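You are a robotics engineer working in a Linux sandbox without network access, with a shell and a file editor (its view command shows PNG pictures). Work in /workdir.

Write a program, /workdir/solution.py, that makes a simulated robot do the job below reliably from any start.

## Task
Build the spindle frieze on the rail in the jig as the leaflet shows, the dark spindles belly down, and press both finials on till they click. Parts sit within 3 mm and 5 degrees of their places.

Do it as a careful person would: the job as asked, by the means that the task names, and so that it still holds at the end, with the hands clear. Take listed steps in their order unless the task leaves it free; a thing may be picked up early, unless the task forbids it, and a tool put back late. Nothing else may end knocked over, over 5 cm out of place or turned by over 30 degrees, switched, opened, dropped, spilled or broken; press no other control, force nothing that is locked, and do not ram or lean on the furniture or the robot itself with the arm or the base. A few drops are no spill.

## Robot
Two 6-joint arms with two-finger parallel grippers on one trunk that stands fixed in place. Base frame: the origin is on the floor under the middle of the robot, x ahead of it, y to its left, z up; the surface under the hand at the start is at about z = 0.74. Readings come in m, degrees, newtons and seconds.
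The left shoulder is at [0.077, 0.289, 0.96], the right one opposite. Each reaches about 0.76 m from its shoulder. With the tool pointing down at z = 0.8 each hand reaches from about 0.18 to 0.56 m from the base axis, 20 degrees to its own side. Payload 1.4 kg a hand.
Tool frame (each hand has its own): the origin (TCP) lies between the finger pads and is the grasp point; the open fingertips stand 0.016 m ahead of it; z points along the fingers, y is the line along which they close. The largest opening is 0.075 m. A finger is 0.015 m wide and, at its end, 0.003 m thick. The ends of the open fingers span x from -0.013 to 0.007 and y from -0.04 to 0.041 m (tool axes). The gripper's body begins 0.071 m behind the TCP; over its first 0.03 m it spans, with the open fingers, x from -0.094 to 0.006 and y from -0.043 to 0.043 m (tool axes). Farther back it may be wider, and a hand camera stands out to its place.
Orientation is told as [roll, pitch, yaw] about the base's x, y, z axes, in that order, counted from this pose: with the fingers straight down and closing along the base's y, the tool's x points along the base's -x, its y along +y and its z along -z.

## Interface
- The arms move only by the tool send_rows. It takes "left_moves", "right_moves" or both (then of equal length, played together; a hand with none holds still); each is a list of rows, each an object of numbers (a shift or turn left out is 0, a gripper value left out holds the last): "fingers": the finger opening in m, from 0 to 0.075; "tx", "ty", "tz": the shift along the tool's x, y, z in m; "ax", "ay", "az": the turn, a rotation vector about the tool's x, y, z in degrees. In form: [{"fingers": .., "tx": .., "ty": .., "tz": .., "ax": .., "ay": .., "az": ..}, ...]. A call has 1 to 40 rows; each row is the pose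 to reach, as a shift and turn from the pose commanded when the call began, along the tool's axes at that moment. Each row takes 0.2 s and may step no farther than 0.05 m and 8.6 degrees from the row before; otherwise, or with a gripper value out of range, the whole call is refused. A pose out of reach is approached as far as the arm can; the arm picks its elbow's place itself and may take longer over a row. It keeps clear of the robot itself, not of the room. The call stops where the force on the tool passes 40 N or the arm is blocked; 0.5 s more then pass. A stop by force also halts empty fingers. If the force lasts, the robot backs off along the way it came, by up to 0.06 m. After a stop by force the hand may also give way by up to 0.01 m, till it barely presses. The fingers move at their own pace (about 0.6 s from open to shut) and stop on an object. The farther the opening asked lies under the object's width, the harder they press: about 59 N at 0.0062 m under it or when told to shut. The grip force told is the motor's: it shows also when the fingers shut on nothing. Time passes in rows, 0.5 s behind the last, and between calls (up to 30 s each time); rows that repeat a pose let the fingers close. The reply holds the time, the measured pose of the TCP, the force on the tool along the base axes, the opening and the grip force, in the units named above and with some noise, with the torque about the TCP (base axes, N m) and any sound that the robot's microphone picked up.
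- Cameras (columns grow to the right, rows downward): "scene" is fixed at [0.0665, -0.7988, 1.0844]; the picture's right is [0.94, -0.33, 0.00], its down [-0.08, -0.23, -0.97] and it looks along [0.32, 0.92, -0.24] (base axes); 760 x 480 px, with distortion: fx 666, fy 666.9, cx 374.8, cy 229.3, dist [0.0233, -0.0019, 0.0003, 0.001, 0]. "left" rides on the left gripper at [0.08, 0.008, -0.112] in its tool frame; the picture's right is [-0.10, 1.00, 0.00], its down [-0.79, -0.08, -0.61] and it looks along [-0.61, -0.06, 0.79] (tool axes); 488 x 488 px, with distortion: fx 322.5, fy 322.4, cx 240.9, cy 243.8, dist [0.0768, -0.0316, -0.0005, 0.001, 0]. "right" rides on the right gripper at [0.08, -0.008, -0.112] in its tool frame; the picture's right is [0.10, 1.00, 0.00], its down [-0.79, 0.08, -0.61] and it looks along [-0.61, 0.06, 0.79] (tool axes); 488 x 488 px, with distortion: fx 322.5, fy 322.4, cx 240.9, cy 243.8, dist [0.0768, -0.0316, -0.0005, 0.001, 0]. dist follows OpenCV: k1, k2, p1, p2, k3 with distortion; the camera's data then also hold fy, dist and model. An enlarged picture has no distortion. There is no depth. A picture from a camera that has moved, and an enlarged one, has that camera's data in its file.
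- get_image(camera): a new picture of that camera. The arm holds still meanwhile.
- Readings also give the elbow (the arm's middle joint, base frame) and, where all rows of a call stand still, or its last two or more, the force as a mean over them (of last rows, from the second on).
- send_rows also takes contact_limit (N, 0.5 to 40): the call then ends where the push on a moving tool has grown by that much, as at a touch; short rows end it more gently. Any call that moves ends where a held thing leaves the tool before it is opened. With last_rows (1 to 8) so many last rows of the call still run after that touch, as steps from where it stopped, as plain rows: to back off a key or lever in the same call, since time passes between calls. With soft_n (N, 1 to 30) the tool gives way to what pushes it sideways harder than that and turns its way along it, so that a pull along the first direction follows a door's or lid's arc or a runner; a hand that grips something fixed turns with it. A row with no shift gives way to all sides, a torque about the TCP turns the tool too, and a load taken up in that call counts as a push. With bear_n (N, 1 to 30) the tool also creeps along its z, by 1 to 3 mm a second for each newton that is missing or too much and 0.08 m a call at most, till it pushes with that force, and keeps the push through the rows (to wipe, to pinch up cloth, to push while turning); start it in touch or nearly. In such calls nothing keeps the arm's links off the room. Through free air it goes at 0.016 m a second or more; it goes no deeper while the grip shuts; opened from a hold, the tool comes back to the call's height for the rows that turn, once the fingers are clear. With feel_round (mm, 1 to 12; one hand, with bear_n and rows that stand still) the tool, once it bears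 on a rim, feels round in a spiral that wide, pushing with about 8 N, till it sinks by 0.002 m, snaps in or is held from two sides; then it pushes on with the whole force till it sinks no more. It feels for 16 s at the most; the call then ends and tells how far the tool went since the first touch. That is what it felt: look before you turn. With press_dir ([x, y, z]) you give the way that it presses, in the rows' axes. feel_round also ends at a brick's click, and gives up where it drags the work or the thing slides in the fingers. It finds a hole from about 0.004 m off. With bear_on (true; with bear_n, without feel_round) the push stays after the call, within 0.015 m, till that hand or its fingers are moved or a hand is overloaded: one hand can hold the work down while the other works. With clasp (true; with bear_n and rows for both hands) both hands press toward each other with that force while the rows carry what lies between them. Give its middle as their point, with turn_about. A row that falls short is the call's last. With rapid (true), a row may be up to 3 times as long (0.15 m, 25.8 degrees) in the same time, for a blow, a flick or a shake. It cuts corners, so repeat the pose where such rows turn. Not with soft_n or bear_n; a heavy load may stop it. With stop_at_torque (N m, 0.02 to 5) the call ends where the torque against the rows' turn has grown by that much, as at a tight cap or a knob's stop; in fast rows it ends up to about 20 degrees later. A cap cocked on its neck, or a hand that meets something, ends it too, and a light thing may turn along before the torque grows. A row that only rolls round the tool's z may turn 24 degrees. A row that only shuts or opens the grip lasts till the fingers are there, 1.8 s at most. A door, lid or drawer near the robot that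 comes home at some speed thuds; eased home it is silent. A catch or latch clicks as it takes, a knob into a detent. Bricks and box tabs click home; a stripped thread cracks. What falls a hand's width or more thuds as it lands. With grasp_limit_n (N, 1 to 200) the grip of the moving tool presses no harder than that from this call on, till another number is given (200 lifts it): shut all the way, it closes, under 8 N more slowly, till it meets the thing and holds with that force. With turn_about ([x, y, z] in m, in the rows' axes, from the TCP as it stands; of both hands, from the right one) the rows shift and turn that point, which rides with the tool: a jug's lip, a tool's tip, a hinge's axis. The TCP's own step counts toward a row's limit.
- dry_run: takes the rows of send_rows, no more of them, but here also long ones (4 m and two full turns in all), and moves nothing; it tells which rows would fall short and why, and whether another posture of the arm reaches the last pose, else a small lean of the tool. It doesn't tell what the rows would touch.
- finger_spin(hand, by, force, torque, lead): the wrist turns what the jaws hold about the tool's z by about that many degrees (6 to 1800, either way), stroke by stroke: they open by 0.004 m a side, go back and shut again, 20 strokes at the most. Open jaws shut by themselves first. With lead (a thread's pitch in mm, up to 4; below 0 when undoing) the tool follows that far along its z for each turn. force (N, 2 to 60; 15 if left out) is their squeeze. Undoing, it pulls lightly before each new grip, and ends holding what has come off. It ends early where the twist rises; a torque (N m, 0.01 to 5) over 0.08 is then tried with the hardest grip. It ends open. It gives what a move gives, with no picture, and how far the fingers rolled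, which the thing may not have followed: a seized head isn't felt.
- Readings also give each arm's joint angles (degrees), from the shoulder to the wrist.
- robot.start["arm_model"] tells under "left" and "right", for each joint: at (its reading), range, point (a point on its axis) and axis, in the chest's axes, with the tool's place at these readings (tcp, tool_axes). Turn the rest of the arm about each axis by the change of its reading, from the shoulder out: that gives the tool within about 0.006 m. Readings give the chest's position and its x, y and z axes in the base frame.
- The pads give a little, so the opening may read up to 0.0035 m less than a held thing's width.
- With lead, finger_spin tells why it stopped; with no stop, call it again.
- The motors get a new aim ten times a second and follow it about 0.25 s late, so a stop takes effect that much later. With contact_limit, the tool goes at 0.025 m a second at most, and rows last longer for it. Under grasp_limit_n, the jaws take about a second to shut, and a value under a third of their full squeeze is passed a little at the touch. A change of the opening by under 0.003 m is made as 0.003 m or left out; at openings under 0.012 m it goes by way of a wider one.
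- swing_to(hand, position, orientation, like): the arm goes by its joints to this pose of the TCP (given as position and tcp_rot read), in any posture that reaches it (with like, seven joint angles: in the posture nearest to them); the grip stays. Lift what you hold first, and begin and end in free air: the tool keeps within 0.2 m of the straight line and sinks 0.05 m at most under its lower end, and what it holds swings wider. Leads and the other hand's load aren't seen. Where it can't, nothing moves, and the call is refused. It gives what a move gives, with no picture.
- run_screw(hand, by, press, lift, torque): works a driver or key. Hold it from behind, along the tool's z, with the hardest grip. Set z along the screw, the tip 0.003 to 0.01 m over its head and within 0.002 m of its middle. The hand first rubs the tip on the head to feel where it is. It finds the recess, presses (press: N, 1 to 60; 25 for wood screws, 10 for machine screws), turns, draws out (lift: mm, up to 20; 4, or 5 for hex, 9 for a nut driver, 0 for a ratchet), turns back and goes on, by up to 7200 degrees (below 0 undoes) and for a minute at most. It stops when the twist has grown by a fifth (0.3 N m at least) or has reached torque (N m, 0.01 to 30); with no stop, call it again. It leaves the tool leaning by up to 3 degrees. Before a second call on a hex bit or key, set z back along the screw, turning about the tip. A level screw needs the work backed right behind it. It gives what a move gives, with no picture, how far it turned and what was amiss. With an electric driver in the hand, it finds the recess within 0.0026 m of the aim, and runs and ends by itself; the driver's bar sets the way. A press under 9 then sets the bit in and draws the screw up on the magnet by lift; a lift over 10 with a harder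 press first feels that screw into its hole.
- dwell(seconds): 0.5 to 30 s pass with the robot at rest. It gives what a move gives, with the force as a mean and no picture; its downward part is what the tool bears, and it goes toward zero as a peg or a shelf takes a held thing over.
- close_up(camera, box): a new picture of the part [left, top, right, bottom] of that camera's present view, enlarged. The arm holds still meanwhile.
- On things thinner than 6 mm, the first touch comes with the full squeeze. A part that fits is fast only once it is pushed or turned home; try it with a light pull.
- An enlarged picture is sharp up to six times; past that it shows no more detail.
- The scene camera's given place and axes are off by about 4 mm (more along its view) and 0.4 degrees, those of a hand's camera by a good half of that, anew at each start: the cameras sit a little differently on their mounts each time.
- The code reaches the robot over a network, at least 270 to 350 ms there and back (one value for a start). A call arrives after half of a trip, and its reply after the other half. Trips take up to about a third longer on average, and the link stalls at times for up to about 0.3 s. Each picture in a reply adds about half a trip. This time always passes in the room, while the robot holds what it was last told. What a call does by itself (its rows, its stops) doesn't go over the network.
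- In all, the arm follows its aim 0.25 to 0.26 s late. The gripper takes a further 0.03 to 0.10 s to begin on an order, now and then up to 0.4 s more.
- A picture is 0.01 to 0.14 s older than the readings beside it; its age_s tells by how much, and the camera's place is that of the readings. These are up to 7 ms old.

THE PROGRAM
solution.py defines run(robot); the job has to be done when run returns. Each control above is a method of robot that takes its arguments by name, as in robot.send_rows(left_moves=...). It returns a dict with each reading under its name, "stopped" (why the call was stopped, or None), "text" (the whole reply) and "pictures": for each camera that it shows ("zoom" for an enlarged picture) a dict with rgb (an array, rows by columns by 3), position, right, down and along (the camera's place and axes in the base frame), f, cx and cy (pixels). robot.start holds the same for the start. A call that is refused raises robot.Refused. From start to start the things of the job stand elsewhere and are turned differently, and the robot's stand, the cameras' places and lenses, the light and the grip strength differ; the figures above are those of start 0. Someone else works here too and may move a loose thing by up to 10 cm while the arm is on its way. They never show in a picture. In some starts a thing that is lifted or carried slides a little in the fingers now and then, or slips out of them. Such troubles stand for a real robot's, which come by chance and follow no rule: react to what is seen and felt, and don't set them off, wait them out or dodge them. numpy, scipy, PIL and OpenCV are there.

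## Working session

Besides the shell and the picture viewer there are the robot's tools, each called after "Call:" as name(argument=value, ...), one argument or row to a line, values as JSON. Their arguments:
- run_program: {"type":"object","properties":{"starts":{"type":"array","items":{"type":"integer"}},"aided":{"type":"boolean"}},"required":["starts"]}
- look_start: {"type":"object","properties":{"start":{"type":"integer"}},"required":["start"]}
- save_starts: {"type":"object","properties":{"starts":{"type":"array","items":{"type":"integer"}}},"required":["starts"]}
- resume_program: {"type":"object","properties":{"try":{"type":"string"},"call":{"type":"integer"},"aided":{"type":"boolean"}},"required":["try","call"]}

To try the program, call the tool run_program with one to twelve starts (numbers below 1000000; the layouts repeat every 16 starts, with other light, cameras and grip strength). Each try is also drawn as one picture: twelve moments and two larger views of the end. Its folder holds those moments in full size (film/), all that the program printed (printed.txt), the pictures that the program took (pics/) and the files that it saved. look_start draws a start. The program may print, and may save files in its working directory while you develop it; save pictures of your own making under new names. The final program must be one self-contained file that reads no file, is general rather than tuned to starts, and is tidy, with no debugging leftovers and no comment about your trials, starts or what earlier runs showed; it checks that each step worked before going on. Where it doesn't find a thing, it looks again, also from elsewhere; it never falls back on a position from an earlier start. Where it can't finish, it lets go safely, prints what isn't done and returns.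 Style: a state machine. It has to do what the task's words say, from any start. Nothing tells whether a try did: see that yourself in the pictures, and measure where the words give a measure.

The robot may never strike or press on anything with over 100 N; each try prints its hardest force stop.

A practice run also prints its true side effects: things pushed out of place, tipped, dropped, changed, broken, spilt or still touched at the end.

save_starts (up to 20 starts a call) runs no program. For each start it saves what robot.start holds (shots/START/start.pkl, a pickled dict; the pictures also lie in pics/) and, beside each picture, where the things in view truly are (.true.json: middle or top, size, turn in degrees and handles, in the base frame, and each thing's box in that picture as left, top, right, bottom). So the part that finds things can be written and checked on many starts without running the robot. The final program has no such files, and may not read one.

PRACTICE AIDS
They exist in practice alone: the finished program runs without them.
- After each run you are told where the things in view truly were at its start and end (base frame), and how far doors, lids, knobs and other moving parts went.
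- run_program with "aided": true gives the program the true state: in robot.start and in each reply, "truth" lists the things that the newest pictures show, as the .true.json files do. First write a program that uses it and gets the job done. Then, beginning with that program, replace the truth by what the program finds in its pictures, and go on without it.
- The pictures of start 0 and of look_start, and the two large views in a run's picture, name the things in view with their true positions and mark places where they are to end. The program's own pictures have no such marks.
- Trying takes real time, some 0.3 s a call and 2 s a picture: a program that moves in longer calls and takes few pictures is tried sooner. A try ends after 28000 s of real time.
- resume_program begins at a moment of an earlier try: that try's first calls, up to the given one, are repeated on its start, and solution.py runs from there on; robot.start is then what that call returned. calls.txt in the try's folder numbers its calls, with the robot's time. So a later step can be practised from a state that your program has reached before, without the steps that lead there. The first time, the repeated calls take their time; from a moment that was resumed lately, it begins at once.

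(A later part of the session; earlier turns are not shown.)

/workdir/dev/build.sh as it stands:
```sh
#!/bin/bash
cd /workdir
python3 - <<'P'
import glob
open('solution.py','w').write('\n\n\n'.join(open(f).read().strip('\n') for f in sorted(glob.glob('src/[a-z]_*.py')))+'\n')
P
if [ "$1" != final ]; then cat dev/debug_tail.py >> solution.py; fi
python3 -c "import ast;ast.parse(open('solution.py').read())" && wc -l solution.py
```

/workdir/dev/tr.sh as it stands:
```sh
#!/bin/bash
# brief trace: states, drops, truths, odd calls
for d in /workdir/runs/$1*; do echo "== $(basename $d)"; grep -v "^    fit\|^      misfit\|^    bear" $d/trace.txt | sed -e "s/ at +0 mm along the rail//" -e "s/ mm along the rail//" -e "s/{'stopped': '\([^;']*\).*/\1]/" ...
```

```bash
cd /workdir; dev/tr.sh 041 2>&1 | cut -c1-260 | head -80; dev/build.sh final; sed -n 1,420p solution.py
```

```text
== 041_start72
SURVEY 0;TAKE_STOCK 3;CHOOSE 17;APPROACH 17 ball spindle at -104 | left tilt 15 heading 15;CLOSE 21;LIFT 22 width 17.1;CARRY 24;ALIGN 25;LOWER 34;RELEASE 38;CHECK 40;CHOOSE 41;APPROACH 41 ball spindle | left tilt 15 heading 15;CLOSE 47;LIFT 48 width 16.8;CARRY
DROP top rail row 1 of 9 from [-144.1    9.5  101.4];TRUTH landed [([-139.0, 15.0, 11.0], -85.0, 0)];DROPPED 248;MISSING 250;HUNT 250;CHOOSE 252;INSPECT 252;CHOOSE 256;APPROACH 256 top rail | left tilt 15 heading -85;CLOSE 262;LIFT 263 width 35.7;CARRY 265;ALI
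== 041_start73
SURVEY 0;TAKE_STOCK 3;CHOOSE 16;APPROACH 16 ball spindle at -104 | left tilt 25 heading -30;CLOSE 25;LIFT 26 width 17.3;CARRY 28;ALIGN 29;LOWER 38;RELEASE 42;CHECK 44;CHOOSE 45;APPROACH 45 ball spindle | left tilt 15 heading -15;CLOSE 53;LIFT 54 width 16.9;CAR
DROP top rail row 1 of 9 from [-126.2   45.   100.8];TRUTH landed [([-111.0, 49.0, 11.0], -93.0, 0)];DROPPED 228;MISSING 230;HUNT 230;CHOOSE 239;INSPECT 239;CHOOSE 244;APPROACH 244 top rail | left tilt 15 heading -93;CLOSE 252;LIFT 253 width 35.6;CARRY 255;ALI
== 041_start74
SURVEY 0;TAKE_STOCK 3;CHOOSE 16;APPROACH 16 ball spindle at -104 | left tilt 15 heading -15;CLOSE 21;LIFT 22 width 17.0;CARRY 24;ALIGN 25;LOWER 30;RELEASE 34;CHECK 36;CHOOSE 37;APPROACH 37 ball spindle | left tilt 15 heading -0;CLOSE 41;LIFT 42 width 17.4;CARR
DROP top rail row 3 of 9 from [-104.1    3.8  146.8];TRUTH landed [([-102.0, 7.0, 11.0], 99.0, 0)];DROPPED 226;MISSING 228;HUNT 228;CHOOSE 231;INSPECT 231;CHOOSE 236;APPROACH 236 top rail | left tilt 15 heading -81;CLOSE 242;LIFT 243 width 35.7;CARRY 245;ALIGN
== 041_start75
SURVEY 0;TAKE_STOCK 3;CHOOSE 17;APPROACH 17 ball spindle at -104 | left tilt 15 heading 15;CLOSE 23;LIFT 24 width 16.8;CARRY 26;ALIGN 27;LOWER 34;RELEASE 38;CHECK 40;CHOOSE 41;APPROACH 41 ball spindle | left tilt 15 heading 15;CLOSE 47;LIFT 48 width 17.0;CARRY
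DROP top rail row 8 of 12 from [  1.6   0.7 181.2];TRUTH landed [([-124.0, 5.0, 11.0], -85.0, 0)];DROPPED 238;CHECK 240;MISSING 246;HUNT 246;CHOOSE 248;INSPECT 248;CHOOSE 252;APPROACH 252 top rail | left tilt 8 heading -85;MISSING 254;HUNT 254;CHOOSE 256;APPRO
== 041_start76
SURVEY 0;TAKE_STOCK 3;CHOOSE 17;APPROACH 17 ball spindle at -104 | left tilt 15 heading 15;CLOSE 23;LIFT 24 width 17.2;CARRY 26;ALIGN 27;LOWER 30;RELEASE 34;CHECK 36;CHOOSE 37;APPROACH 37 ball spindle | left tilt 15 heading 15;CLOSE 41;LIFT 42 width 17.2;CARRY
DROP top rail row 4 of 9 from [-133.5   33.1  164.9];TRUTH landed [([-148.0, 32.0, 11.0], -91.0, 0)];DROPPED 269;MISSING 271;HUNT 271;CHOOSE 273;INSPECT 273;CHOOSE 277;APPROACH 277 top rail | left tilt 15 heading -91;CLOSE 289;LIFT 290 width 35.6;CARRY 292;ALI
== 041_start77
SURVEY 0;TAKE_STOCK 3;CHOOSE 16;APPROACH 16 ball spindle at -104 | right tilt 30 heading 75;CLOSE 22;LIFT 23 width 17.2;CARRY 25;ALIGN 26;LOWER 29;RELEASE 33;CHECK 35;CHOOSE 36;APPROACH 36 ball spindle | left tilt 30 heading -15;CLOSE 45;LIFT 46 width 17.2;CAR
DROP top rail row 5 of 9 from [-128.9  -40.9  179.3];TRUTH landed [([-122.0, -46.0, 11.0], -108.0, 0)];DROPPED 230;MISSING 232;HUNT 232;CHOOSE 236;INSPECT 236;CHOOSE 240;APPROACH 240 top rail | right tilt 15 heading 72;CLOSE 246;LIFT 247 width 35.6;CARRY 249;A
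== 041_start78
SURVEY 0;TAKE_STOCK 3;CHOOSE 18;APPROACH 18 ball spindle at -104 | left tilt 30 heading -0;CLOSE 23;LIFT 24 width 17.2;CARRY 26;ALIGN 27;LOWER 34;RELEASE 38;CHECK 40;CHOOSE 41;APPROACH 41 ball spindle | left tilt 15 heading -0;CLOSE 47;LIFT 48 width 17.2;CARRY
DROP top rail row 4 of 12 from [-29.5   0.  183.1];TRUTH landed [([-74.0, 7.0, 11.0], -94.0, 0)];DROPPED 231;CHECK 233;MISSING 239;HUNT 239;CHOOSE 241;INSPECT 241;CHOOSE 247;APPROACH 247 top rail | left tilt 30 heading -94;CLOSE 257;LIFT 258 width 35.7;CARRY 2
== 041_start79
SURVEY 0;TAKE_STOCK 3;CHOOSE 18;APPROACH 18 ball spindle at -104 | left tilt 35 heading -0;CLOSE 25;LIFT 26 width 17.2;CARRY 28;ALIGN 29;LOWER 36;RELEASE 40;CHECK 42;CHOOSE 43;APPROACH 43 ball spindle | left tilt 25 heading -0;CLOSE 53;LIFT 54 width 17.2;CARRY
DROP top rail row 6 of 12 from [-15.6  -1.  194.6];TRUTH landed [([-158.0, -2.0, 11.0], -85.0, 180)];DROPPED 212;MISSING 214;HUNT 214;CHOOSE 224;INSPECT 224;CHOOSE 243;APPROACH 243 ball spindle at -104 | right tilt 25 heading 30;CLOSE 252;LIFT 253 width 16.8;C
== 041_start80
SURVEY 0;TAKE_STOCK 3;CHOOSE 20;APPROACH 20 ball spindle at -104 | left tilt 20 heading -15;CLOSE 25;LIFT 26 width 17.0;CARRY 28;ALIGN 29;LOWER 34;RELEASE 38;CHECK 40;CHOOSE 41;APPROACH 41 ball spindle | left tilt 15 heading -0;CLOSE 45;LIFT 46 width 17.0;CARR
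DROP top rail row 3 of 11 from [-31.3   6.7 199. ];TRUTH landed [([-57.0, 23.0, 11.0], 89.0, 0)];DROPPED 196;MISSING 198;HUNT 198;CHOOSE 201;INSPECT 201;CHOOSE 206;RAKE 206;MISSING 214;HUNT 214;CHOOSE 217;APPROACH 217 top rail | left tilt 15 heading -90;CLOSE 
== 041_start81
SURVEY 0;TAKE_STOCK 3;CHOOSE 18;APPROACH 18 ball spindle at -104 | left tilt 30 heading -0;CLOSE 23;LIFT 24 width 17.5;CARRY 26;ALIGN 27;LOWER 32;RELEASE 36;CHECK 38;CHOOSE 39;APPROACH 39 ball spindle | left tilt 15 heading -0;CLOSE 43;LIFT 44 width 17.5;CARRY
DROP top rail row 6 of 9 from [-105.6  -45.1  178.4];TRUTH landed [([-105.0, -50.0, 11.0], 83.0, 0)];DROPPED 201;MISSING 203;HUNT 203;CHOOSE 205;INSPECT 205;CHOOSE 210;APPROACH 210 top rail | right tilt 20 heading 83;CLOSE 221;LIFT 222 width 35.6;CARRY 224;ALI
== 041_start82
SURVEY 0;TAKE_STOCK 3;CHOOSE 16;APPROACH 16 ball spindle at -104 | left tilt 25 heading -15 stopover;CLOSE 23;LIFT 24 width 17.1;CARRY 26;ALIGN 27;LOWER 38;RELEASE 42;CHECK 44;CHOOSE 45;APPROACH 45 ball spindle at -104 | right tilt 25 heading 30;CLOSE 54;LIFT 
DROP top rail row 3 of 11 from [-25.2   7.9 195.1];TRUTH landed [([-83.0, 5.0, 17.0], -91.0, 82)];DROPPED 245;MISSING 247;HUNT 247;CHOOSE 252;INSPECT 252;CHOOSE 258;RAKE 258;MISSING 266;HUNT 266;CHOOSE 268;APPROACH 268 top rail | right tilt 8 heading 89;CLOSE 
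== 041_start83
SURVEY 0;TAKE_STOCK 3;CHOOSE 16;APPROACH 16 ball spindle at -104 | left tilt 30 heading -15 stopover;CLOSE 21;LIFT 22 width 17.1;CARRY 24;ALIGN 25;LOWER 28;RELEASE 32;CHECK 34;CHOOSE 35;APPROACH 35 ball spindle at -104 | right tilt 20 heading 30;CLOSE 44;LIFT 
DROP top rail row 4 of 9 from [-11.6  10.7 183. ];TRUTH landed [([-136.0, 7.0, 11.0], 93.0, 180)];DROPPED 221;CHECK 223;MISSING 230;HUNT 230;CHOOSE 242;INSPECT 242;CHOOSE 262;APPROACH 262 ball spindle | right tilt 30 heading 30;CLOSE 271;LIFT 272 width 17.1;CA
1804 solution.py
"""Builds the spindle frieze with two arms and their hand cameras.

The arms' readings are too coarse for the joints of the frieze, so every pick and
every insertion is steered by fitting a solid model of the bench to the edges in
the hand camera's picture.  The job itself is a state machine (see Job).

Poses are 4 x 4 matrices in the base frame.  A twist is a shift and a rotation
vector along the base axes, about the pose's own origin.
"""
import cv2
import numpy as np
from scipy.spatial.transform import Rotation

MM = 1e-3
DEG = np.pi / 180
UP = np.array([0.0, 0.0, 1.0])


# ---------------------------------------------------------------- poses

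def turn(vector):
    return Rotation.from_rotvec(np.array(vector, float)).as_matrix()


def turn_vector(matrix):
    return Rotation.from_matrix(matrix).as_rotvec()


def pose(position=(0, 0, 0), axes=np.eye(3)):
    T = np.zeros(np.broadcast_shapes(np.shape(position)[:-1], np.shape(axes)[:-2]) + (4, 4))
    T[..., :3, :3], T[..., :3, 3], T[..., 3, 3] = axes, position, 1
    return T


def inverse(T):
    return pose(-T[:3, :3].T @ T[:3, 3], T[:3, :3].T)


def apply(T, points):
    return np.asarray(points, float) @ T[:3, :3].T + T[:3, 3]


def moved(T, twist):
    return pose(T[..., :3, 3] + twist[..., :3], turn(twist[..., 3:]) @ T[..., :3, :3])


def shifted(T, shift):
    return pose(T[..., :3, 3] + shift, T[..., :3, :3])


def twist_between(A, B):
    turning = B[..., :3, :3] @ np.swapaxes(A[..., :3, :3], -1, -2)
    return np.concatenate([B[..., :3, 3] - A[..., :3, 3], turn_vector(turning)], axis=-1)


def place(x, y, z):
    return pose(np.array([x, y, z]) * MM)


def spun(angles):
    return pose(axes=turn(np.multiply.outer(angles, UP)))


def pointing(tilt, yaw):
    """Axes of a tool that leans its fingers forward from straight down by tilt, heading yaw."""
    return turn(np.multiply.outer(yaw, UP)) @ turn(np.multiply.outer(np.pi - tilt, [0, 1, 0]))


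def glide(A, B, shares):
    return moved(A, np.outer(shares, twist_between(A, B)))


def length(v):
    return np.linalg.norm(v, axis=-1)


def unit(v):
    return v / np.maximum(np.linalg.norm(v, axis=-1, keepdims=True), 1e-12)


def spread(shift_mm, turn_deg, axes=None):
    """Covariance of a twist from standard deviations along the given axes."""
    sd = np.r_[np.ones(3) * shift_mm * MM, np.ones(3) * turn_deg * DEG]
    A = np.kron(np.eye(2), np.eye(3) if axes is None else axes)
    return A @ np.diag(sd ** 2) @ A.T


def carried_over(arm):
    """Maps a twist about one point to the same twist about a point `arm` away."""
    A = np.tile(np.eye(6), np.shape(arm)[:-1] + (1, 1))
    A[..., :3, 3:] = np.cross(np.asarray(arm)[..., None, :], np.eye(3))
    return A


# ---------------------------------------------------------------- solids

def line_points(a, b):
    n = max(2, int(length(b - a) / MM))
    return a + np.outer((np.arange(n) + 0.5) / n, b - a), np.tile((b - a) / n, (n, 1))


class Box:
    """A block with eased edges; sizes in mm, upright about (x, y)."""

    def __init__(self, size_x, size_y, z0, z1, x=0.0, y=0.0, ease=0.2):
        self.lo = np.array([x - size_x / 2, y - size_y / 2, z0]) * MM
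        self.hi = np.array([x + size_x / 2, y + size_y / 2, z1]) * MM
        ends = np.array([self.lo + ease * MM, self.hi - ease * MM])
        points, steps, faces = [], [], []
        for along in range(3):
            i, j = (along + 1) % 3, (along + 2) % 3
            for side_i in (0, 1):
                for side_j in (0, 1):
                    a, b = ends[0].copy(), ends[1].copy()
                    a[i] = b[i] = ends[side_i, i]
                    a[j] = b[j] = ends[side_j, j]
                    P, S = line_points(a, b)
                    points.append(P[1:-1])
                    steps.append(S[1:-1])
                    faces.append(np.tile([i + 3 * side_i, j + 3 * side_j], (len(P) - 2, 1)))
        self.points, self.steps, self.faces = map(np.concatenate, (points, steps, faces))
        self.skin = np.concatenate([np.linspace(P[0], P[-1], len(P) // 14 + 2) for P in points])

    def distance(self, points):
        out = np.maximum(self.lo - points, points - self.hi)
        return length(np.maximum(out, 0)) + np.minimum(out.max(axis=1), 0)

    def outline(self, eye):
        seen = np.r_[eye < self.lo, eye > self.hi][self.faces].any(axis=1)
        return self.points[seen], self.steps[seen]

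    def hit(self, eye, rays):
        """Ray parameter of the first hit (inf for a miss) and the face that is hit."""
        rays = np.where(np.abs(rays) < 1e-12, 1e-12, rays)
        a, b = (self.lo - eye) / rays, (self.hi - eye) / rays
        near, far = np.minimum(a, b), np.maximum(a, b).min(axis=1)
        t = near.max(axis=1)
        return np.where((t < far) & (t > 0), t, np.inf), near.argmax(axis=1)


class Turned:
    """A turned piece about the z axis; the profile is (z, radius) in mm, from the foot up."""

    def __init__(self, profile):
        closed = np.array([(profile[0][0], 0)] + list(profile) + [(profile[-1][0], 0)], float)
        self.z = (closed[:, 0] + 1e-3 * np.arange(len(closed))) * MM
        self.r = closed[:, 1] * MM
        self.normal = unit(np.c_[np.diff(self.z), -np.diff(self.r)])
        self.bend = np.diff(np.arctan2(self.normal[:, 1], self.normal[:, 0]))
        self.patch = np.r_[0, np.cumsum(np.abs(self.bend) > 28 * DEG)]
        width = 2 * self.r.max() / MM + 0.1
        self.bounds = Box(width, width, self.z[0] / MM - 0.1, self.z[-1] / MM + 0.1)
        self.lo, self.hi = self.bounds.lo, self.bounds.hi
        a = np.arange(6) * np.pi / 3
        self.skin = np.concatenate([np.c_[r * np.cos(a), r * np.sin(a), z + 0 * a] for z, r in profile]) * MM

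    def distance(self, points):
        out = np.c_[length(points[:, :2]) - self.r.max(), self.z[0] - points[:, 2], points[:, 2] - self.z[-1]]
        return length(np.maximum(out, 0)) + np.minimum(out.max(axis=1), 0)

    def outline(self, eye):
        reach, bearing = np.hypot(eye[0], eye[1]), np.arctan2(eye[1], eye[0])
        nr, nz = self.normal.T
        limit = (nr * self.r[:-1] + nz * (self.z[:-1] - eye[2])) / (nr * reach + 1e-12)
        points, steps = [], []
        for k in np.flatnonzero(np.abs(limit) < 1):
            for a in bearing + np.array([-1, 1]) * np.arccos(limit[k]):
                P, S = line_points(*[np.array([self.r[m] * np.cos(a), self.r[m] * np.sin(a), self.z[m]])
                                     for m in (k, k + 1)])
                points.append(P)
                steps.append(S)
        a = np.arange(64) * np.pi / 32
        facing = np.cos(a - bearing) > limit[:, None]
        for k, bend in enumerate(self.bend):
            rim = facing[k] & facing[k + 1] & (abs(bend) > 28 * DEG)
            if bend > 0:
                rim |= facing[k] != facing[k + 1]
            c, s, r = np.cos(a[rim]), np.sin(a[rim]), self.r[k + 1]
            points.append(np.c_[r * c, r * s, np.full(len(c), self.z[k + 1])])
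            steps.append(np.c_[-s, c, 0 * c] * r * np.pi / 32)
        return np.concatenate(points), np.concatenate(steps)

    def hit(self, eye, rays):
        t, patch = np.full(len(rays), np.inf), np.zeros(len(rays), int)
        near = np.isfinite(self.bounds.hit(eye, rays)[0])
        if near.any():
            d = rays[near][:, :, None]
            slope = np.diff(self.r) / np.diff(self.z)
            r0, r1 = self.r[:-1] + slope * (eye[2] - self.z[:-1]), slope * d[:, 2]
            a = d[:, 0] ** 2 + d[:, 1] ** 2 - r1 ** 2
            b = eye[0] * d[:, 0] + eye[1] * d[:, 1] - r0 * r1
            square = b * b - a * (eye[0] ** 2 + eye[1] ** 2 - r0 ** 2)
            best = np.full(a.shape, np.inf)
            for sign in (-1, 1):
                root = (-b + sign * np.sqrt(np.abs(square))) / np.where(a == 0, 1e-18, a)
                z = eye[2] + root * d[:, 2]
                inside = (square >= 0) & (root > 0) & (z >= self.z[:-1]) & (z <= self.z[1:])
                best = np.where(inside, np.minimum(best, root), best)
            t[near], patch[near] = best.min(axis=1), self.patch[best.argmin(axis=1)]
        return t, patch


def round_hole(x, y, z, width):
    a = np.arange(32) * np.pi / 16
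    r = width / 2 * MM
    return (np.array([x, y, z]) * MM + r * np.c_[np.cos(a), np.sin(a), 0 * a],
            np.c_[-np.sin(a), np.cos(a), 0 * a] * r * np.pi / 16)


def square_hole(x, y, z, width):
    corners = (np.array([x, y, z]) + width / 2 * np.array([[1, -1, 0], [1, 1, 0], [-1, 1, 0], [-1, -1, 0]])) * MM
    sides = [line_points(corners[k], corners[(k + 1) % 4]) for k in range(4)]
    return tuple(np.concatenate([side[k][1:-1] for side in sides]) for k in (0, 1))


def underneath(hole):
    """The rim of a hole in a face that looks down."""
    points, steps = hole
    return points[::-1], -steps[::-1]


def flute(side, x, y, z0, z1, width):
    """The rim of a dark upright groove in the face at x, turned by quarter turns; its long sides count little."""
    along = np.linspace(z0 + 2, z1 - 2, 20)
    rim = ([(x, y + way * width / 2, z, 0, 0, way) for way in (1, -1) for z in along]
           + [(x, y, z0, 0, 2, 0), (x, y, z1, 0, -2, 0)])
    quarter = turn(side * np.pi / 2 * UP)
    return np.array(rim)[:, :3] * MM @ quarter.T, np.array(rim)[:, 3:] * MM @ quarter.T


class Body:
    """A rigid thing on the bench: solids, the rims of dark holes in them, and where it is thought to be."""

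    def __init__(self, name, solids, holes=(), T=None):
        self.name, self.solids, self.holes = name, solids, holes
        self.T = np.eye(4) if T is None else T
        self.skin = np.concatenate([solid.skin for solid in solids])

    def distance(self, points, horizon):
        """How far each point is from the body, where that is under the horizon."""
        nearest = np.full(len(points), horizon)
        around = apply(self.T, self.skin)
        close = np.flatnonzero(points[:, 2] < around[:, 2].max() + horizon)
        local = apply(inverse(self.T), points[close])
        for solid in self.solids:
            near = ((local > solid.lo - horizon) & (local < solid.hi + horizon)).all(axis=1)
            nearest[close[near]] = np.minimum(nearest[close[near]], solid.distance(local[near]))
        return nearest

    def hit(self, eye, rays):
        back = inverse(self.T)
        eye, rays = apply(back, eye), rays @ self.T[:3, :3]
        t, surface = np.full(len(rays), np.inf), np.zeros(len(rays), int)
        for k, solid in enumerate(self.solids):
            depth, face = solid.hit(eye, rays)
            surface = np.where(depth < t, 32 * k + face, surface)
            t = np.minimum(t, depth)
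        return t, surface

    def outline(self, eye):
        """Points on the edges that face the eye, the steps between them, and which are rims of holes."""
        eye = apply(inverse(self.T), eye)
        parts = [solid.outline(eye) for solid in self.solids]
        solid_count = sum(len(P) for P, _ in parts)
        parts += [(P, S) for P, S in self.holes if unit(np.cross(P - P[0], S).sum(axis=0)) @ unit(eye - P[0]) > 0.25]
        points, steps = (np.concatenate([part[k] for part in parts]) for k in (0, 1))
        return apply(self.T, points), steps @ self.T[:3, :3].T, np.arange(len(points)) >= solid_count


# ---------------------------------------------------------------- the kit (sizes in mm)
# The bench frame lies on the table under the middle of the bottom rail, y along the rail.
# A spindle's or post's frame lies at its lower shoulder, a finial's and the top rail's underneath.

TABLE_HEIGHT = 0.74
RACK_TOP, RAIL_TOP, SHAFT, TOP_RAIL_HEIGHT = 20, 34, 100, 22
HOLES, MORTISE = (104, 52, 0, -52, -104), 156
RACK_Y, FRONT_EDGE, OPEN_X = 270, -190, -115        # the last: the middle of the open strip in front of the jig
SPINDLE_SLOTS, POST_SLOTS = (-120, -65, -10, 45, 100), (25, 90)
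LAID_OUT = {"finial": (-85, -RACK_Y, 35), "top rail": (-120, -80, 20)}      # where to look first for loose parts

FOOT = [(-11, 2.8), (-7, 4.8), (0, 4.8), (0, 9.5), (8.6, 9.5)]
HEAD = [(91, 9.5), (100, 9.5), (100, 4.8), (107, 4.8), (111, 2.8)]
VASE = [(13, 6), (18, 9.4), (26, 11.8), (34, 11.8), (44, 9.7), (58, 7.2), (70, 5.7), (80.5, 5.2), (84, 8), (88, 6)]
BALL = [(12, 6), (15, 8), (18.7, 5.5), (37, 5.5), (40, 8.1), (44.2, 10.5), (50, 11.8), (55.8, 10.5), (60, 8.1),
        (63, 5.5), (81.7, 5.5), (85, 8), (88, 6)]
SHAPES = {
    "ball spindle": [Turned(FOOT + BALL + HEAD)],
    "vase spindle": [Turned(FOOT + VASE + HEAD)],
    "post": [Box(28.4, 28.4, 0, 99.6), Box(14.4, 14.4, 99.6, 119.5), Box(14.4, 14.4, -11, 0),
             Turned([(119.1, 4.6), (122, 5.3), (122, 4), (131.5, 4), (134, 2.7)])],
    "finial": [Turned([(0, 13), (8.9, 13), (13.2, 8.3), (17.7, 11.9), (22.7, 12.8), (28.5, 11.2), (33.8, 6.1),
                       (36, 1.9)])],
    "top rail": [Box(36.7, 364.8, 13.8, 22.2), Box(32.7, 361.2, 0, 13.8)],
    "table": [Box(260, 770, -30, 0, x=-60, y=-45), Box(100, 125, -30, 0, x=120, y=277.5),
              Box(100, 215, -30, 0, x=120, y=-322.5)],      # only where it is bare
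    "jig": [Box(72.4, 400.5, 0, 20.2), Box(32.4, 360.2, 20.2, 34.1)],
    "racks": [Box(280.3, 48.5, 0, 20.2, x=-10, y=y) for y in (RACK_Y, -RACK_Y)],
}
OPENINGS = {
    "jig": [round_hole(0, y, RAIL_TOP, 9.8) for y in HOLES]
           + [square_hole(0, y, RAIL_TOP, 14.5) for y in (MORTISE, -MORTISE)],
    "top rail": [square_hole(0, y, TOP_RAIL_HEIGHT, 14.5) for y in (MORTISE, -MORTISE)]
                + [underneath(square_hole(0, y, 0, 14.5)) for y in (MORTISE, -MORTISE)],
    "post": [flute(side, 14.2, y, 16, 84, 1.6) for side in range(4) for y in (-6, 0, 6)],
}
ROLLS = (0, 180, 82, -82)       # the ways in which the top rail can rest on the table, in degrees about its length


def make(name, T=None):
    return Body(name, SHAPES[name], OPENINGS.get(name, ()), T)


def resting(roll):
    """The pose of the top rail when it has rolled over by so many degrees and rests with its middle over the origin."""
    T = pose(axes=turn([0, roll * DEG, 0]))
    points = apply(T, make("top rail").skin)
    low, high = points.min(axis=0), points.max(axis=0)
    return shifted(T, -np.r_[(low + high)[:2] / 2, low[2]])


def rolled(degrees):
    """Turns the top rail about its long middle line."""
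    middle = place(0, 0, TOP_RAIL_HEIGHT / 2)
    return middle @ pose(axes=turn([0, degrees * DEG, 0])) @ inverse(middle)


def fallen(T):
    return T[2, 2] < 0.7


# ---------------------------------------------------------------- pictures

class View:
    """One picture, its lens, and the pose T of its camera (x right, y down, z along)."""

    def __init__(self, picture, arm):
        self.arm, self.placed = arm, False      # whose camera took it; whether T was found in the picture
        self.rgb = np.asarray(picture["rgb"], np.float32)[..., :3]
        self.smooth = cv2.GaussianBlur(self.rgb, (0, 0), 0.6)
        self.height, self.width = self.rgb.shape[:2]
        self.f = np.array([picture["f"], picture.get("fy", picture["f"])], float)
        self.centre = np.array([picture["cx"], picture["cy"]], float)
        self.dist = np.array(picture.get("dist", np.zeros(5)), float)
        axes = np.c_[picture["right"], picture["down"], picture["along"]]
        self.read = pose(picture["position"], Rotation.from_matrix(axes).as_matrix())
        self.T = self.read.copy()
        self.blocked = np.zeros((self.height, self.width), np.uint8)

    def lens(self, local):
        depth = np.maximum(local[:, 2], 1e-3)
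        x, y = local[:, 0] / depth, local[:, 1] / depth
        k1, k2, p1, p2, k3 = self.dist
        r2 = np.minimum(x * x + y * y, 1.6)
        s = 1 + r2 * (k1 + r2 * (k2 + r2 * k3))
        bent = np.c_[x * s + 2 * p1 * x * y + p2 * (r2 + 2 * x * x), y * s + p1 * (r2 + 2 * y * y) + 2 * p2 * x * y]
        return self.centre + self.f * bent

    def pixels(self, points):
        return self.lens(apply(inverse(self.T), np.atleast_2d(points)))

    def block(self, local, margin):
        """Marks the outline of points (camera frame) as showing the robot itself."""
        local = local[local[:, 2] > 5 * MM]
        if len(local) >= 3:
            hull = cv2.convexHull(np.clip(self.lens(local), -4000, 4000).astype(np.int32))
            cv2.fillConvexPoly(self.blocked, hull, 1)
            cv2.polylines(self.blocked, [hull], True, 1, int(2 * margin) + 1)

    def shows(self, uv, border=4):
        u, v = np.round(np.clip(uv, -1, 5000)).astype(int).T
        inside = (u >= border) & (v >= border) & (u < self.width - border) & (v < self.height - border)
        return inside & (self.blocked[np.clip(v, 0, self.height - 1), np.clip(u, 0, self.width - 1)] == 0)

    def sample(self, image, uv):
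        flat = uv.reshape(-1, 2).astype(np.float32)
        flat = np.vstack([flat, np.zeros((-len(flat) % 256, 2), np.float32)]).reshape(-1, 256, 2)
        values = cv2.remap(image, flat, None, cv2.INTER_LINEAR, borderMode=cv2.BORDER_REPLICATE)
        return values.reshape(-1, *image.shape[2:])[:uv.size // 2].reshape(uv.shape[:-1] + image.shape[2:])


def first_hit(bodies, eye, rays):
    """For each ray: its parameter at the first hit, the body's index (-1: none) and the surface."""
    t, who, surface = np.full(len(rays), np.inf), np.full(len(rays), -1), np.zeros(len(rays), int)
    for k, body in enumerate(bodies):
        depth, face = body.hit(eye, rays)
        nearer = depth < t
        t, who, surface = np.minimum(t, depth), np.where(nearer, k, who), np.where(nearer, face, surface)
    return t, who, surface


PLAIN, ON_GREEN, HOLE = range(3)


class Edges:
    """The edges of some bodies that a view should show, as short pieces.

    A piece is the rim of a dark hole, wood against the green table, or a plain
    step in colour.  Its normal points out of the hole or toward the green.
    """

    def __init__(self, view, bodies, wanted, spacing=4.0):
        self.view, self.bodies = view, bodies
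        eye, found = view.T[:3, 3], []
        for k, body in enumerate(bodies):
            if body in wanted:
                P, S, hole = body.outline(eye)
                uv = view.pixels(P)
                shown = length(view.pixels(P + S) - uv) * view.shows(uv)
                keep = np.diff(np.floor(np.cumsum(shown * np.where(hole, 2, 1)) / spacing), prepend=0) > 0
                found.append((P[keep], S[keep], hole[keep], np.full(keep.sum(), k)))
        P, S, hole, owner = (np.concatenate(column) for column in zip(*found))
        distance = length(P - eye)
        across = unit(np.cross(P - eye, S))
        pixel = across * (distance / view.f[0])[:, None]
        rays = (P - eye)[None] + np.array([-3, -1.2, 0, 1.2, 3])[:, None, None] * pixel[None]
        t, who, surface = (a.reshape(5, -1) for a in first_hit(bodies, eye, rays.reshape(-1, 3)))
        face = who * 1024 + surface
        ahead = (1 - t) * distance
        hidden = (ahead[2] > 2.5 * MM) | ((ahead > 4 * MM) & (who != owner)).any(axis=0)
        is_edge = (face[1] != face[3]) | (np.abs(np.minimum(t[1], 9) - np.minimum(t[3], 9)) * distance > 6 * MM)
```

```bash
cd /workdir; sed -n 420,860p solution.py
```

```text
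        is_edge = (face[1] != face[3]) | (np.abs(np.minimum(t[1], 9) - np.minimum(t[3], 9)) * distance > 6 * MM)
        own = (who[1] == owner) | (who[3] == owner)
        table = np.isin(who, [k for k, body in enumerate(bodies) if body.name == "table"])
        keep = ~hidden & own & (is_edge | hole)
        flip = np.where(table[1] & ~hole, -1.0, 1.0)[:, None]
        self.kind = np.where(hole, HOLE, np.where(table[1] | table[3], ON_GREEN, PLAIN))[keep]
        self.crowded = ((face[0] != face[1]) | (face[3] != face[4]))[keep]
        self.outer = ((who[1] != who[3]) | hole)[keep]
        self.owner = owner[keep]
        self.local = np.zeros((keep.sum(), 3, 3))
        triple = np.stack([P, P + unit(S) * 0.2 * MM, P + flip * across * 0.2 * MM], axis=1)[keep]
        for k in np.unique(self.owner):
            self.local[self.owner == k] = apply(inverse(bodies[k].T), triple[self.owner == k])

    def __len__(self):
        return len(self.owner)

    def of(self, body):
        return self.owner == self.bodies.index(body)

    def project(self):
        triple = np.zeros_like(self.local)
        for k in np.unique(self.owner):
            triple[self.owner == k] = apply(self.bodies[k].T, self.local[self.owner == k])
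        self.points = triple[:, 0]
        self.uv = self.view.pixels(self.points)
        self.tangent = unit(self.view.pixels(triple[:, 1]) - self.uv)
        normal = self.tangent[:, ::-1] * [1, -1]
        self.normal = normal * np.sign(np.sum(normal * (self.view.pixels(triple[:, 2]) - self.uv), axis=1))[:, None]

    def jacobian(self, mover):
        """How the pieces' pixels (n x 2) change with a twist of the camera or of one body."""
        G = np.stack([self.view.pixels(self.points + e * 1e-5) - self.uv for e in np.eye(3)], axis=2) / 1e-5
        J = np.concatenate([G, np.cross((self.points - mover.T[:3, 3])[:, None], G)], axis=2)
        return -J if mover is self.view else J * self.of(mover)[:, None, None]

    def response(self, slope):
        """Strength of each piece's kind of edge, from the colour's slope along its normal."""
        kind = self.kind.reshape(-1, *[1] * (slope.ndim - 2))
        red, green, blue = np.moveaxis(slope, -1, 0)
        plain = np.sqrt((red + green + blue) ** 2 / 9 + 0.7 * (red - green) ** 2 + 0.3 * (green - blue) ** 2)
        return np.where(kind == ON_GREEN, green - red, np.where(kind == HOLE, (red + green + blue) / 3, plain))

    def measure(self, reach):
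        """Offset along the normal to the best edge near each piece, and how clear that edge is (0 to 1)."""
        n = int(4 * reach) + 5
        offsets = np.arange(-n, n + 1) * 0.5
        uv = (self.uv[:, None, None] + offsets[None, :, None, None] * self.normal[:, None, None]
              + np.array([-1.3, 0, 1.3])[None, None, :, None] * self.tangent[:, None, None])
        colour = self.view.sample(self.view.smooth, uv).mean(axis=2)
        strength = self.response((colour[:, 4:] + colour[:, 3:-1] - colour[:, 1:-3] - colour[:, :-4]) / 3)
        left, mid, right = strength[:, :-2], strength[:, 1:-1], strength[:, 2:]
        offsets = offsets[3:-3]
        score = np.where((mid >= left) & (mid > right), mid, 0) * np.exp(-0.5 * (offsets / reach) ** 2)
        row, best = np.arange(len(self)), score.argmax(axis=1)
        left, mid, right = left[row, best], mid[row, best], right[row, best]
        offset = offsets[best] + 0.25 * (right - left) / np.maximum(2 * mid - left - right, 1e-6)
        clear = np.clip((mid - 1.2) / 3.0, 0, 1) * (score[row, best] > 0)
        return np.clip(offset, -n, n), clear

    def support(self, chosen=None):
        """Share of the chosen pieces, else of the outer ones, that the picture shows in place, and their count."""
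        chosen = self.outer if chosen is None else chosen
        if not chosen.any():
            return 0.0, 0
        self.project()
        offset, clear = self.measure(1.0)
        return float(np.mean(((np.abs(offset) < 1.2) & (clear > 0.3))[chosen])), int(chosen.sum())


def search(edges, mover, cov, rng, count=2500):
    """Moves the camera or a body to the best match of edges anywhere within its covariance."""
    edges.project()
    view, J = edges.view, edges.jacobian(mover) @ np.linalg.cholesky(cov)
    Jn = np.einsum("ni,nij->nj", edges.normal, J)
    leverage = np.einsum("ni,ij,nj->n", Jn, np.linalg.inv(Jn.T @ Jn / 400 + np.eye(6)), Jn)
    weight = np.sqrt(leverage) * np.where(edges.kind == PLAIN, 0.5, 1.0) * np.where(edges.outer, 1.0, 0.5)
    pick = rng.choice(len(edges), 350, p=weight / weight.sum())
    uv, normal, J, Jn, kind = edges.uv[pick], edges.normal[pick], J[pick], Jn[pick], edges.kind[pick]
    metric, axes = np.linalg.eigh(Jn.T @ Jn / len(pick))
    size = np.sqrt(metric.sum())
    tries = np.vstack([np.zeros(6), 1.25 * rng.standard_normal((count if size > 3 else count // 5, 6))])
    blur = float(np.clip(size / 4, 1.2, 4.0))
    while True:
        smooth = cv2.GaussianBlur(view.rgb, (0, 0), blur)
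        channels = cv2.merge([smooth[..., 1] - smooth[..., 0], smooth.mean(axis=2)])
        slopes = cv2.merge([cv2.Sobel(channels, cv2.CV_32F, *d, scale=blur / 8) for d in ((1, 0), (0, 1))])
        slopes[view.blocked > 0] = 0
        at = uv + (J.reshape(-1, 6) @ tries.T).T.reshape(len(tries), -1, 2)
        g = view.sample(slopes, at)
        green = g[..., 0] * normal[:, 0] + g[..., 2] * normal[:, 1]
        light = g[..., 1] * normal[:, 0] + g[..., 3] * normal[:, 1]
        match = np.where(kind == ON_GREEN, green / 12, np.where(kind == HOLE, light, np.hypot(light, green)) / 8)
        score = np.tanh(match).mean(axis=1) - 0.002 * np.sum(tries ** 2, axis=1)
        elite = tries[np.argsort(-score)[:24]]
        if blur <= 1.0:
            break
        step = np.minimum(0.6, 0.6 * blur / np.sqrt(np.maximum(metric, 1e-9)))
        tries = np.vstack([elite, np.repeat(elite, 20, axis=0) + (rng.standard_normal((480, 6)) * step) @ axes.T])
        blur *= 0.8
    mover.T = moved(mover.T, np.linalg.cholesky(cov) @ elite[0])


def refine(edges, mover, mean, cov, reaches):
    """Robust least squares on the edges; returns the information that they hold on the mover's twist."""
    prior, information = np.linalg.inv(cov), np.zeros((6, 6))
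    for reach in reaches:
        edges.project()
        offset, clear = edges.measure(reach)
        J = np.einsum("ni,nij->nj", edges.normal, edges.jacobian(mover))
        trust = clear * np.where(edges.crowded, 0.3, 1.0) * np.where(edges.outer, 1.0, 0.5)
        trust /= 0.45 ** 2 * max(1.0, np.sqrt(trust.sum() / 40))
        pull, step = prior @ twist_between(mover.T, mean), np.zeros(6)
        for _ in range(5):
            weight = trust / (1 + ((offset - J @ step) / (0.5 * reach)) ** 2) ** 2
            information = J.T @ (J * weight[:, None])
            step = np.linalg.solve(information + prior, J.T @ (weight * offset) + pull)
        mover.T = moved(mover.T, step)
    return information


def fit(view, bodies, wanted, mover, cov, rng):
    """Fits the pose of the camera or of one body to the edges of the wanted bodies.

    Returns the edges at the fitted pose and the information that they gave.
    """
    mean, information = mover.T.copy(), np.zeros((6, 6))
    for stage in range(3):
        edges = Edges(view, bodies, wanted)
        if len(edges) < 12:
            break
        if stage == 0:
            search(edges, mover, cov, rng)
        else:
            information = refine(edges, mover, mean, cov, (2.5, 2.0, 1.5) if stage < 2 else (1.5, 1.0, 1.0))
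    return edges, information


# ---------------------------------------------------------------- finding things anywhere on the table

CELL = 2.5 * MM
FLOOR_PLAN = np.stack(np.meshgrid(np.arange(0.12, 0.78, CELL), np.arange(-0.55, 0.55, CELL), indexing="ij"), axis=-1)


def laid_flat(view, height, known):
    """The picture as a plan at one height: 1 for wood, -1 for green, 0 where unseen or a known body is."""
    points = np.c_[FLOOR_PLAN.reshape(-1, 2), np.full(FLOOR_PLAN.size // 2, height)]
    uv = view.pixels(points)
    seen = view.shows(uv)
    seen[seen] = first_hit(known, view.T[:3, 3], points[seen] - view.T[:3, 3])[1] < 0
    red, green, _ = view.sample(cv2.GaussianBlur(view.rgb, (0, 0), 1.0), np.clip(uv, -9, 999)).T
    return (seen * np.tanh((red - green) / (red + green + 10) / 0.06)).reshape(FLOOR_PLAN.shape[:2]).astype(np.float32)


def spot(plan, shapes, yaws):
    """Where, and turned how, the shapes match a plan best: (score, pose) for each yaw, the best first."""
    half = int(max(length(apply(shape.T, shape.skin)[:, :2]).max() for shape in shapes) / CELL) + 7
    cells = np.mgrid[-half:half + 1, -half:half + 1].reshape(2, -1).T * CELL
    upright = first_hit(shapes, 50 * UP, np.c_[cells, np.full(len(cells), -50)])[1] >= 0
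    upright = upright.reshape(2 * half + 1, -1).astype(np.float32)
    found = []
    for yaw in yaws:
        inside = cv2.warpAffine(upright, cv2.getRotationMatrix2D((half, half), yaw / DEG, 1), upright.shape)
        around = cv2.dilate(inside, np.ones((11, 11))) - inside
        score = cv2.filter2D(plan, -1, inside / inside.sum() - around / around.sum(), borderType=cv2.BORDER_CONSTANT)
        best = np.unravel_index(score.argmax(), score.shape)
        found.append((float(score[best]), pose((*FLOOR_PLAN[best], TABLE_HEIGHT), turn(yaw * UP))))
    return sorted(found, key=lambda match: -match[0])


# ---------------------------------------------------------------- arms (sizes in mm, tool frame)

JOINTS = [0, 1, 3, 4, 5, 6]
STIFFNESS = np.array([80, 80, 80, 10, 10, 10])      # of the joints, in N m per radian
WIDE_OPEN = 0.075
PAD = 5                     # how far ahead of the TCP the pads take hold
# Sections of a finger: z, its two ends in x, its thickness.
FINGER = np.array([(16, -5, 7.5, 2.5), (0, -19, 7.5, 5), (-12, -27, 7.5, 7), (-27, -52, 7.5, 14),
                   (-42, -97, 7.5, 22), (-70, -97, 7.5, 24.5)])
# The outline that a finger shows to its camera: x, y outward from the pad, z.
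FINGER_OUTLINE = np.array([(7.5, 13.4, -28), (7.5, 7, -12.6), (7.5, 2.2, 13.9), (7.5, 0, 14), (-3.9, 0, 15.8),
                           (-18.3, 0, -0.8), (-30.3, 0, -20)])
WRIST = [Box(106, 88, -84, -58, x=-44), Box(60, 60, -200, -84, x=-44), Box(70, 64, -200, -132, x=-102),
         Box(90, 12, -125, -110, x=30), Box(30, 44, -132, -101, x=89)]


def finger_points(opening, sections=FINGER):
    """Points on the faces of both fingers, one set for each."""
    levels = np.concatenate([np.linspace(a, b, 3)[1:] for a, b in zip(sections[:-1], sections[1:])] + [sections[:1]])
    one = np.array([(x, opening / 2 / MM + y, z) for z, back, front, thick in levels
                    for x in np.linspace(back, front, int((front - back) / 14) + 2) for y in (0, thick)]) * MM
    return one, one * [1, -1, 1]


def hand_body(arm, T):
    """A rough solid round an arm's hand."""
    width = arm.opening / MM
    return Body("hand", WRIST + [Box(105, width + 48, -58, -25, x=-45), Box(50, width + 24, -25, 16, x=-17)], T=T)


class Chain:
    """An arm's joints: the tool's pose for given angles, and the angles for a given pose."""

    def __init__(self, model, chest):
        self.rest = np.radians(model["at"])[JOINTS]
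        self.limits = np.radians(model["range"])[JOINTS]
        self.limits[2, 0] = 20 * DEG            # the elbow is straight a little below this
        self.points = apply(chest, np.array(model["point"])[JOINTS])
        self.axes = unit(np.array(model["axis"])[JOINTS]) @ chest[:3, :3].T
        self.tool = chest @ pose(model["tcp"], turn(turn_vector(np.transpose(model["tool_axes"]))))

    def forward(self, angles):
        T, axes, points = np.tile(np.eye(4), (len(angles), 1, 1)), [], []
        for axis, point, angle in zip(self.axes, self.points, (angles - self.rest).T):
            axes.append(T[:, :3, :3] @ axis)
            points.append(T[:, :3, :3] @ point + T[:, :3, 3])
            R = turn(np.outer(angle, axis))
            T = T @ pose(point - R @ point, R)
        T = T @ self.tool
        return T, np.concatenate([np.cross(axes, T[:, :3, 3] - points), axes], axis=2).transpose(1, 2, 0)

    def bearing(self, points):
        return np.arctan2(points[..., 1] - self.points[0, 1], points[..., 0] - self.points[0, 0])

    def solve(self, targets, angles=None, rounds=10):
        """Angles for each pose, and the least room that they leave to the joints' ends (-1: no solution)."""
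        if angles is None:
            angles = np.tile(np.radians([0, 25, 90, 45, 90, 0]), (len(targets), 1))
            angles[:, 0] = self.bearing(targets[:, :3, 3]) * self.axes[0, 2]
        weights = np.array([1, 1, 1, 0.15, 0.15, 0.15])
        for _ in range(rounds):
            T, J = self.forward(angles)
            miss, J = twist_between(T, targets) * weights, J * weights[:, None]
            JT = J.transpose(0, 2, 1)
            step = np.linalg.solve(JT @ J + 2e-5 * np.eye(6), JT @ miss[..., None])[..., 0]
            angles = np.clip(angles + step / np.maximum(1, np.abs(step).max(axis=1) / 0.6)[:, None], *self.limits.T)
        room = np.minimum(angles - self.limits[:, 0], self.limits[:, 1] - angles) * [1, 1, 0.25, 1, 1, 0.5]
        return angles, np.where(length(miss) < 0.5 * MM, room.min(axis=1), -1.0)


class Arm:
    """One arm with its gripper and camera.

    A Kalman filter learns from the pictures how far the true tool lies from its reading.
    Its state holds the joints' offsets, the base's and the tool's own misplacement, the
    sag under gravity, the joints' play, and a remainder that fades as the arm moves on.
    """

    PLAY, REMAINDER = slice(24, 30), slice(30, 36)
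    PRIOR = np.concatenate([                    # standard deviations
        np.radians([0.4, 0.5, 0.5, 1.3, 1.0, 2.8]),                         # joint offsets
        np.array([6, 6, 3]) * MM, np.radians([0.2, 0.3, 1.0]),              # base
        np.ones(3) * 1.2 * MM, np.ones(3) * 0.3 * DEG,                      # tool
        np.radians([0.1, 0.6, 1.0, 2.0, 1.5, 0.1]),                         # sag
        np.radians([0.14, 0.06, 0.06, 0.06, 0.08, 0.08]),                   # play
        np.ones(3) * 0.6 * MM, np.ones(3) * 0.12 * DEG])                    # remainder
    SAG = {10: -1.0, 19: 1.3, 21: 3.0, 22: 1.5}         # the errors that the arm's own weight sets off from zero

    def __init__(self, robot, side):
        start = robot.start
        self.robot, self.side, self.sign = robot, side, 1 if side == "left" else -1
        self.chain = Chain(start["arm_model"][side], pose(start["chest position"], np.transpose(start["chest axes"])))
        self.errors, self.doubt = np.zeros(36), np.diag(self.PRIOR ** 2)
        self.errors[list(self.SAG)] = np.radians(list(self.SAG.values()))
        self.angles, self.clicked = self.chain.rest, False
        self.note(start)
        self.commanded, self.gap = self.read, np.zeros(3)
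        self.mount_as_read = inverse(self.read) @ View(start["pictures"][side], self).read
        self.mount, self.calibrated = self.mount_as_read.copy(), False
        self.load = self.hold = None            # the part in the fingers and its pose in the tool frame
        self.width = 0.0                        # of what the fingers last shut on

    def listen(self, reply):
        self.clicked |= any(word in str(reply.get("heard")) for word in ("snap", "click"))
        return reply

    def note(self, reply):
        """Takes in the readings of a reply."""
        self.reply = self.listen(reply)
        axes = Rotation.from_euler("xyz", reply[self.side + "_tcp_rot"], degrees=True).as_matrix()
        self.read = pose(reply[self.side + "_position"], axes @ np.diag([-1.0, 1.0, -1.0]))
        self.opening = reply[self.side + "_grip_width"]
        self.force = np.array(reply[self.side + "_force"])
        angles = np.radians(reply[self.side + "_joint angles"])[JOINTS]
        travel, self.angles = np.abs(angles - self.angles), angles
        kept = np.ones(36)
        kept[self.PLAY] = np.exp(-(travel / (2 * DEG)) ** 2)
        kept[self.REMAINDER] = 0.98 * np.exp(-travel.sum() / (80 * DEG))
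        fresh = 1 - kept ** 2
        fresh[self.PLAY] = 1
        self.errors = self.errors * kept
        self.doubt = self.doubt * np.outer(kept, kept) + np.diag(fresh * self.PRIOR ** 2)

    def effects(self, angles):
        """The tool's twist for a unit of each error, at each set of angles."""
        T, J = self.chain.forward(angles)
        own = np.zeros_like(J)
        own[:, :3, :3] = own[:, 3:, 3:] = T[:, :3, :3]
        lever = -(carried_over(-0.1 * T[:, :3, 2]) @ J)[:, 2:3]
        return np.concatenate([J, carried_over(T[:, :3, 3] - self.chain.points[0]), own, J * lever, J,
                               np.broadcast_to(np.eye(6), J.shape)], axis=2)

    def tool(self):
        return moved(self.read, self.effects(self.angles[None])[0] @ self.errors)

    def reach(self, targets):
        """The readings at which the true tool has these poses, and the joints' room there."""
        angles, _ = self.chain.solve(targets)
        for _ in range(2):
            readings = moved(targets, -self.effects(angles) @ self.errors)
            angles, room = self.chain.solve(readings, angles, 3)
        return readings, room

    def camera_effects(self):
        return carried_over(self.read[:3, :3] @ self.mount[:3, 3]) @ self.effects(self.angles[None])[0]

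    def camera_doubt(self):
        H = self.camera_effects()
        return H @ self.doubt @ H.T

    def learn(self, view, information, cov):
        """Takes in a camera pose that was fitted, from the predicted pose with the covariance cov."""
        H, offset = self.camera_effects(), twist_between(self.tool() @ self.mount, view.T)
        gain = self.doubt @ H.T @ np.linalg.inv(np.eye(6) + information @ H @ self.doubt @ H.T)
        self.errors = self.errors + gain @ (information + np.linalg.inv(cov)) @ offset
        doubt = self.doubt - gain @ information @ H @ self.doubt
        self.doubt = (doubt + doubt.T) / 2

    def picture(self):
        """A new view from the hand's camera, with the hand itself blocked out."""
        view = View(self.listen(self.robot.get_image(camera=self.side))["pictures"][self.side], self)
        self.read = view.read @ inverse(self.mount_as_read)
        if not self.calibrated:
            self.calibrate(view)
        view.T = self.tool() @ self.mount
        back, margin = inverse(self.mount), 3 if self.calibrated else 14
        for k in range(len(FINGER) - 1):
            for points in finger_points(self.opening, FINGER[k:k + 2]):
                view.block(apply(back, points), margin)
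        view.block(apply(back, WRIST[0].skin), margin + 6)
        return view

    def calibrate(self, view):
        """Finds where the camera sits on its mount from the outlines of the fingers."""
        corners = (FINGER_OUTLINE + [0, self.opening / 2 / MM, 0]) * MM
        sides = [line_points(a, b) for flip in (1, -1)
                 for a, b in zip(corners[:-1] * [1, flip, 1], corners[1:] * [1, flip, 1]) if length(a - b) > 0]
        points, steps = (np.concatenate([side[k][::2] for side in sides]) for k in (0, 1))
        back = inverse(self.mount_as_read)
        normal = unit(view.lens(apply(back, points + steps)) - view.lens(apply(back, points)))[:, ::-1] * [1, -1]
        best, grid = np.zeros(3), np.mgrid[-6:7, -6:7, -6:7].reshape(3, -1).T * MM
        for step, blur in ((1.0, 1.8), (0.3, 0.9), (0.08, 0.8)):
            smooth, tries = cv2.GaussianBlur(view.rgb, (0, 0), blur), best + grid * step
            uv = view.lens(apply(back, (points + tries[:, None]).reshape(-1, 3))).reshape(len(tries), -1, 2)
            contrast = length(view.sample(smooth, uv + normal * blur) - view.sample(smooth, uv - normal * blur))
            score = np.tanh(contrast / 20).mean(axis=1)
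            best = tries[score.argmax()]
        if score.max() > 0.7:
            self.mount, self.calibrated = shifted(self.mount_as_read, -best), True

    def skin(self, opening=None):
        """Points on the hand and on what it holds, with the room that each needs round it."""
        fingers = np.concatenate(finger_points(self.opening if opening is None else opening))
        points = np.concatenate([fingers] + [solid.skin for solid in WRIST])
        room = np.interp(-points[:, 2], [-10 * MM, 50 * MM], [2 * MM, 8 * MM])
        if self.load is not None and opening is None:
            points = np.concatenate([points, apply(self.hold, self.load.skin)])
            room = np.r_[room, np.zeros(len(self.load.skin))]
        return points, room

    def play(self, path, fingers=None, **limits):
        """Commands these readings, one row each."""
        for first in range(0, len(path), 40):
            poses = inverse(self.commanded) @ np.array(path[first:first + 40])
            rows = [dict(zip(("tx", "ty", "tz", "ax", "ay", "az"), map(float, row)))
                    for row in np.c_[poses[:, :3, 3], turn_vector(poses[:, :3, :3]) / DEG]]
            if fingers is not None:
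                rows[0]["fingers"] = float(fingers)
            self.note(self.robot.send_rows(**{self.side + "_moves": rows}, **limits))
            self.commanded = path[first + len(rows) - 1]
            if self.reply["stopped"] or any("out of reach" in key for key in self.reply):
                self.commanded = self.read
                break
        if self.load is not None:
            self.load.T = self.tool() @ self.hold

    def path_to(self, readings, step):
        """Rows that ease from the last command through the readings and rest at each."""
        path = [self.commanded]
        for reading in readings:
            twist = twist_between(path[-1], reading)
            count = int(max(length(twist[:3]) / step, length(twist[3:]) / (5 * DEG))) + 1
            shares = np.arange(1, count + 1) / count
            eased = shares + 0.4 * shares * (1 - shares) * (2 * shares - 1)
            path += [*glide(path[-1], reading, eased), reading, reading]
        return path[1:]

    def send(self, targets, step=0.03, fingers=None, **limits):
        """Moves the true tool through poses in straight lines."""
        self.play(self.path_to(self.reach(np.array(targets))[0], step), fingers, **limits)
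        if not limits:                          # the next move makes up for a gap that is wide or lasts
            gap = twist_between(self.commanded, self.read)
            lasts = length(gap[:3] - self.gap) < 0.4 * length(gap[:3])
            share = 0.7 if lasts else np.clip(length(gap[:3]) / 0.014, 0.2, 0.7)
            self.commanded, self.gap = moved(self.commanded, share * gap), gap[:3]

    def hold_still(self):
        """Fetches fresh readings."""
        self.play([self.commanded])

    def set_fingers(self, opening):
        self.play([self.commanded] * 3, opening)

    def grasp(self, width):
        """Shuts the fingers; returns whether they met something of about this width."""
        self.set_fingers(0)
        self.width = width
        return abs(self.opening + 1 * MM - width) <= 4 * MM

    def holds(self):
        """Whether the fingers are still kept apart by what they grasped."""
        return self.opening > self.width - 9 * MM

    def bear_down(self, rest, depth):
        """Commands the tool deeper, allowing for the way the soft joints give, and keeps it over the reading rest."""
        J = self.chain.forward(self.angles[None])[1][0]
        give = J @ (J[2] / STIFFNESS)
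        drift = twist_between(self.read, rest) * [1, 1, 0, 1, 1, 1]
        self.play(self.path_to([moved(self.commanded, 0.7 * drift - depth * give / give[2])], 0.003))

    def ease_off(self):
        self.play(self.path_to([self.read], 0.01))


# ---------------------------------------------------------------- planning

HOVER = 12 * MM             # a part is carried off and brought in this far clear of its seat
STAND_OFF = 45 * MM         # the fingers come in, and leave, over this length along their own line
TILTS = np.radians(np.arange(0, 80, 5))
```

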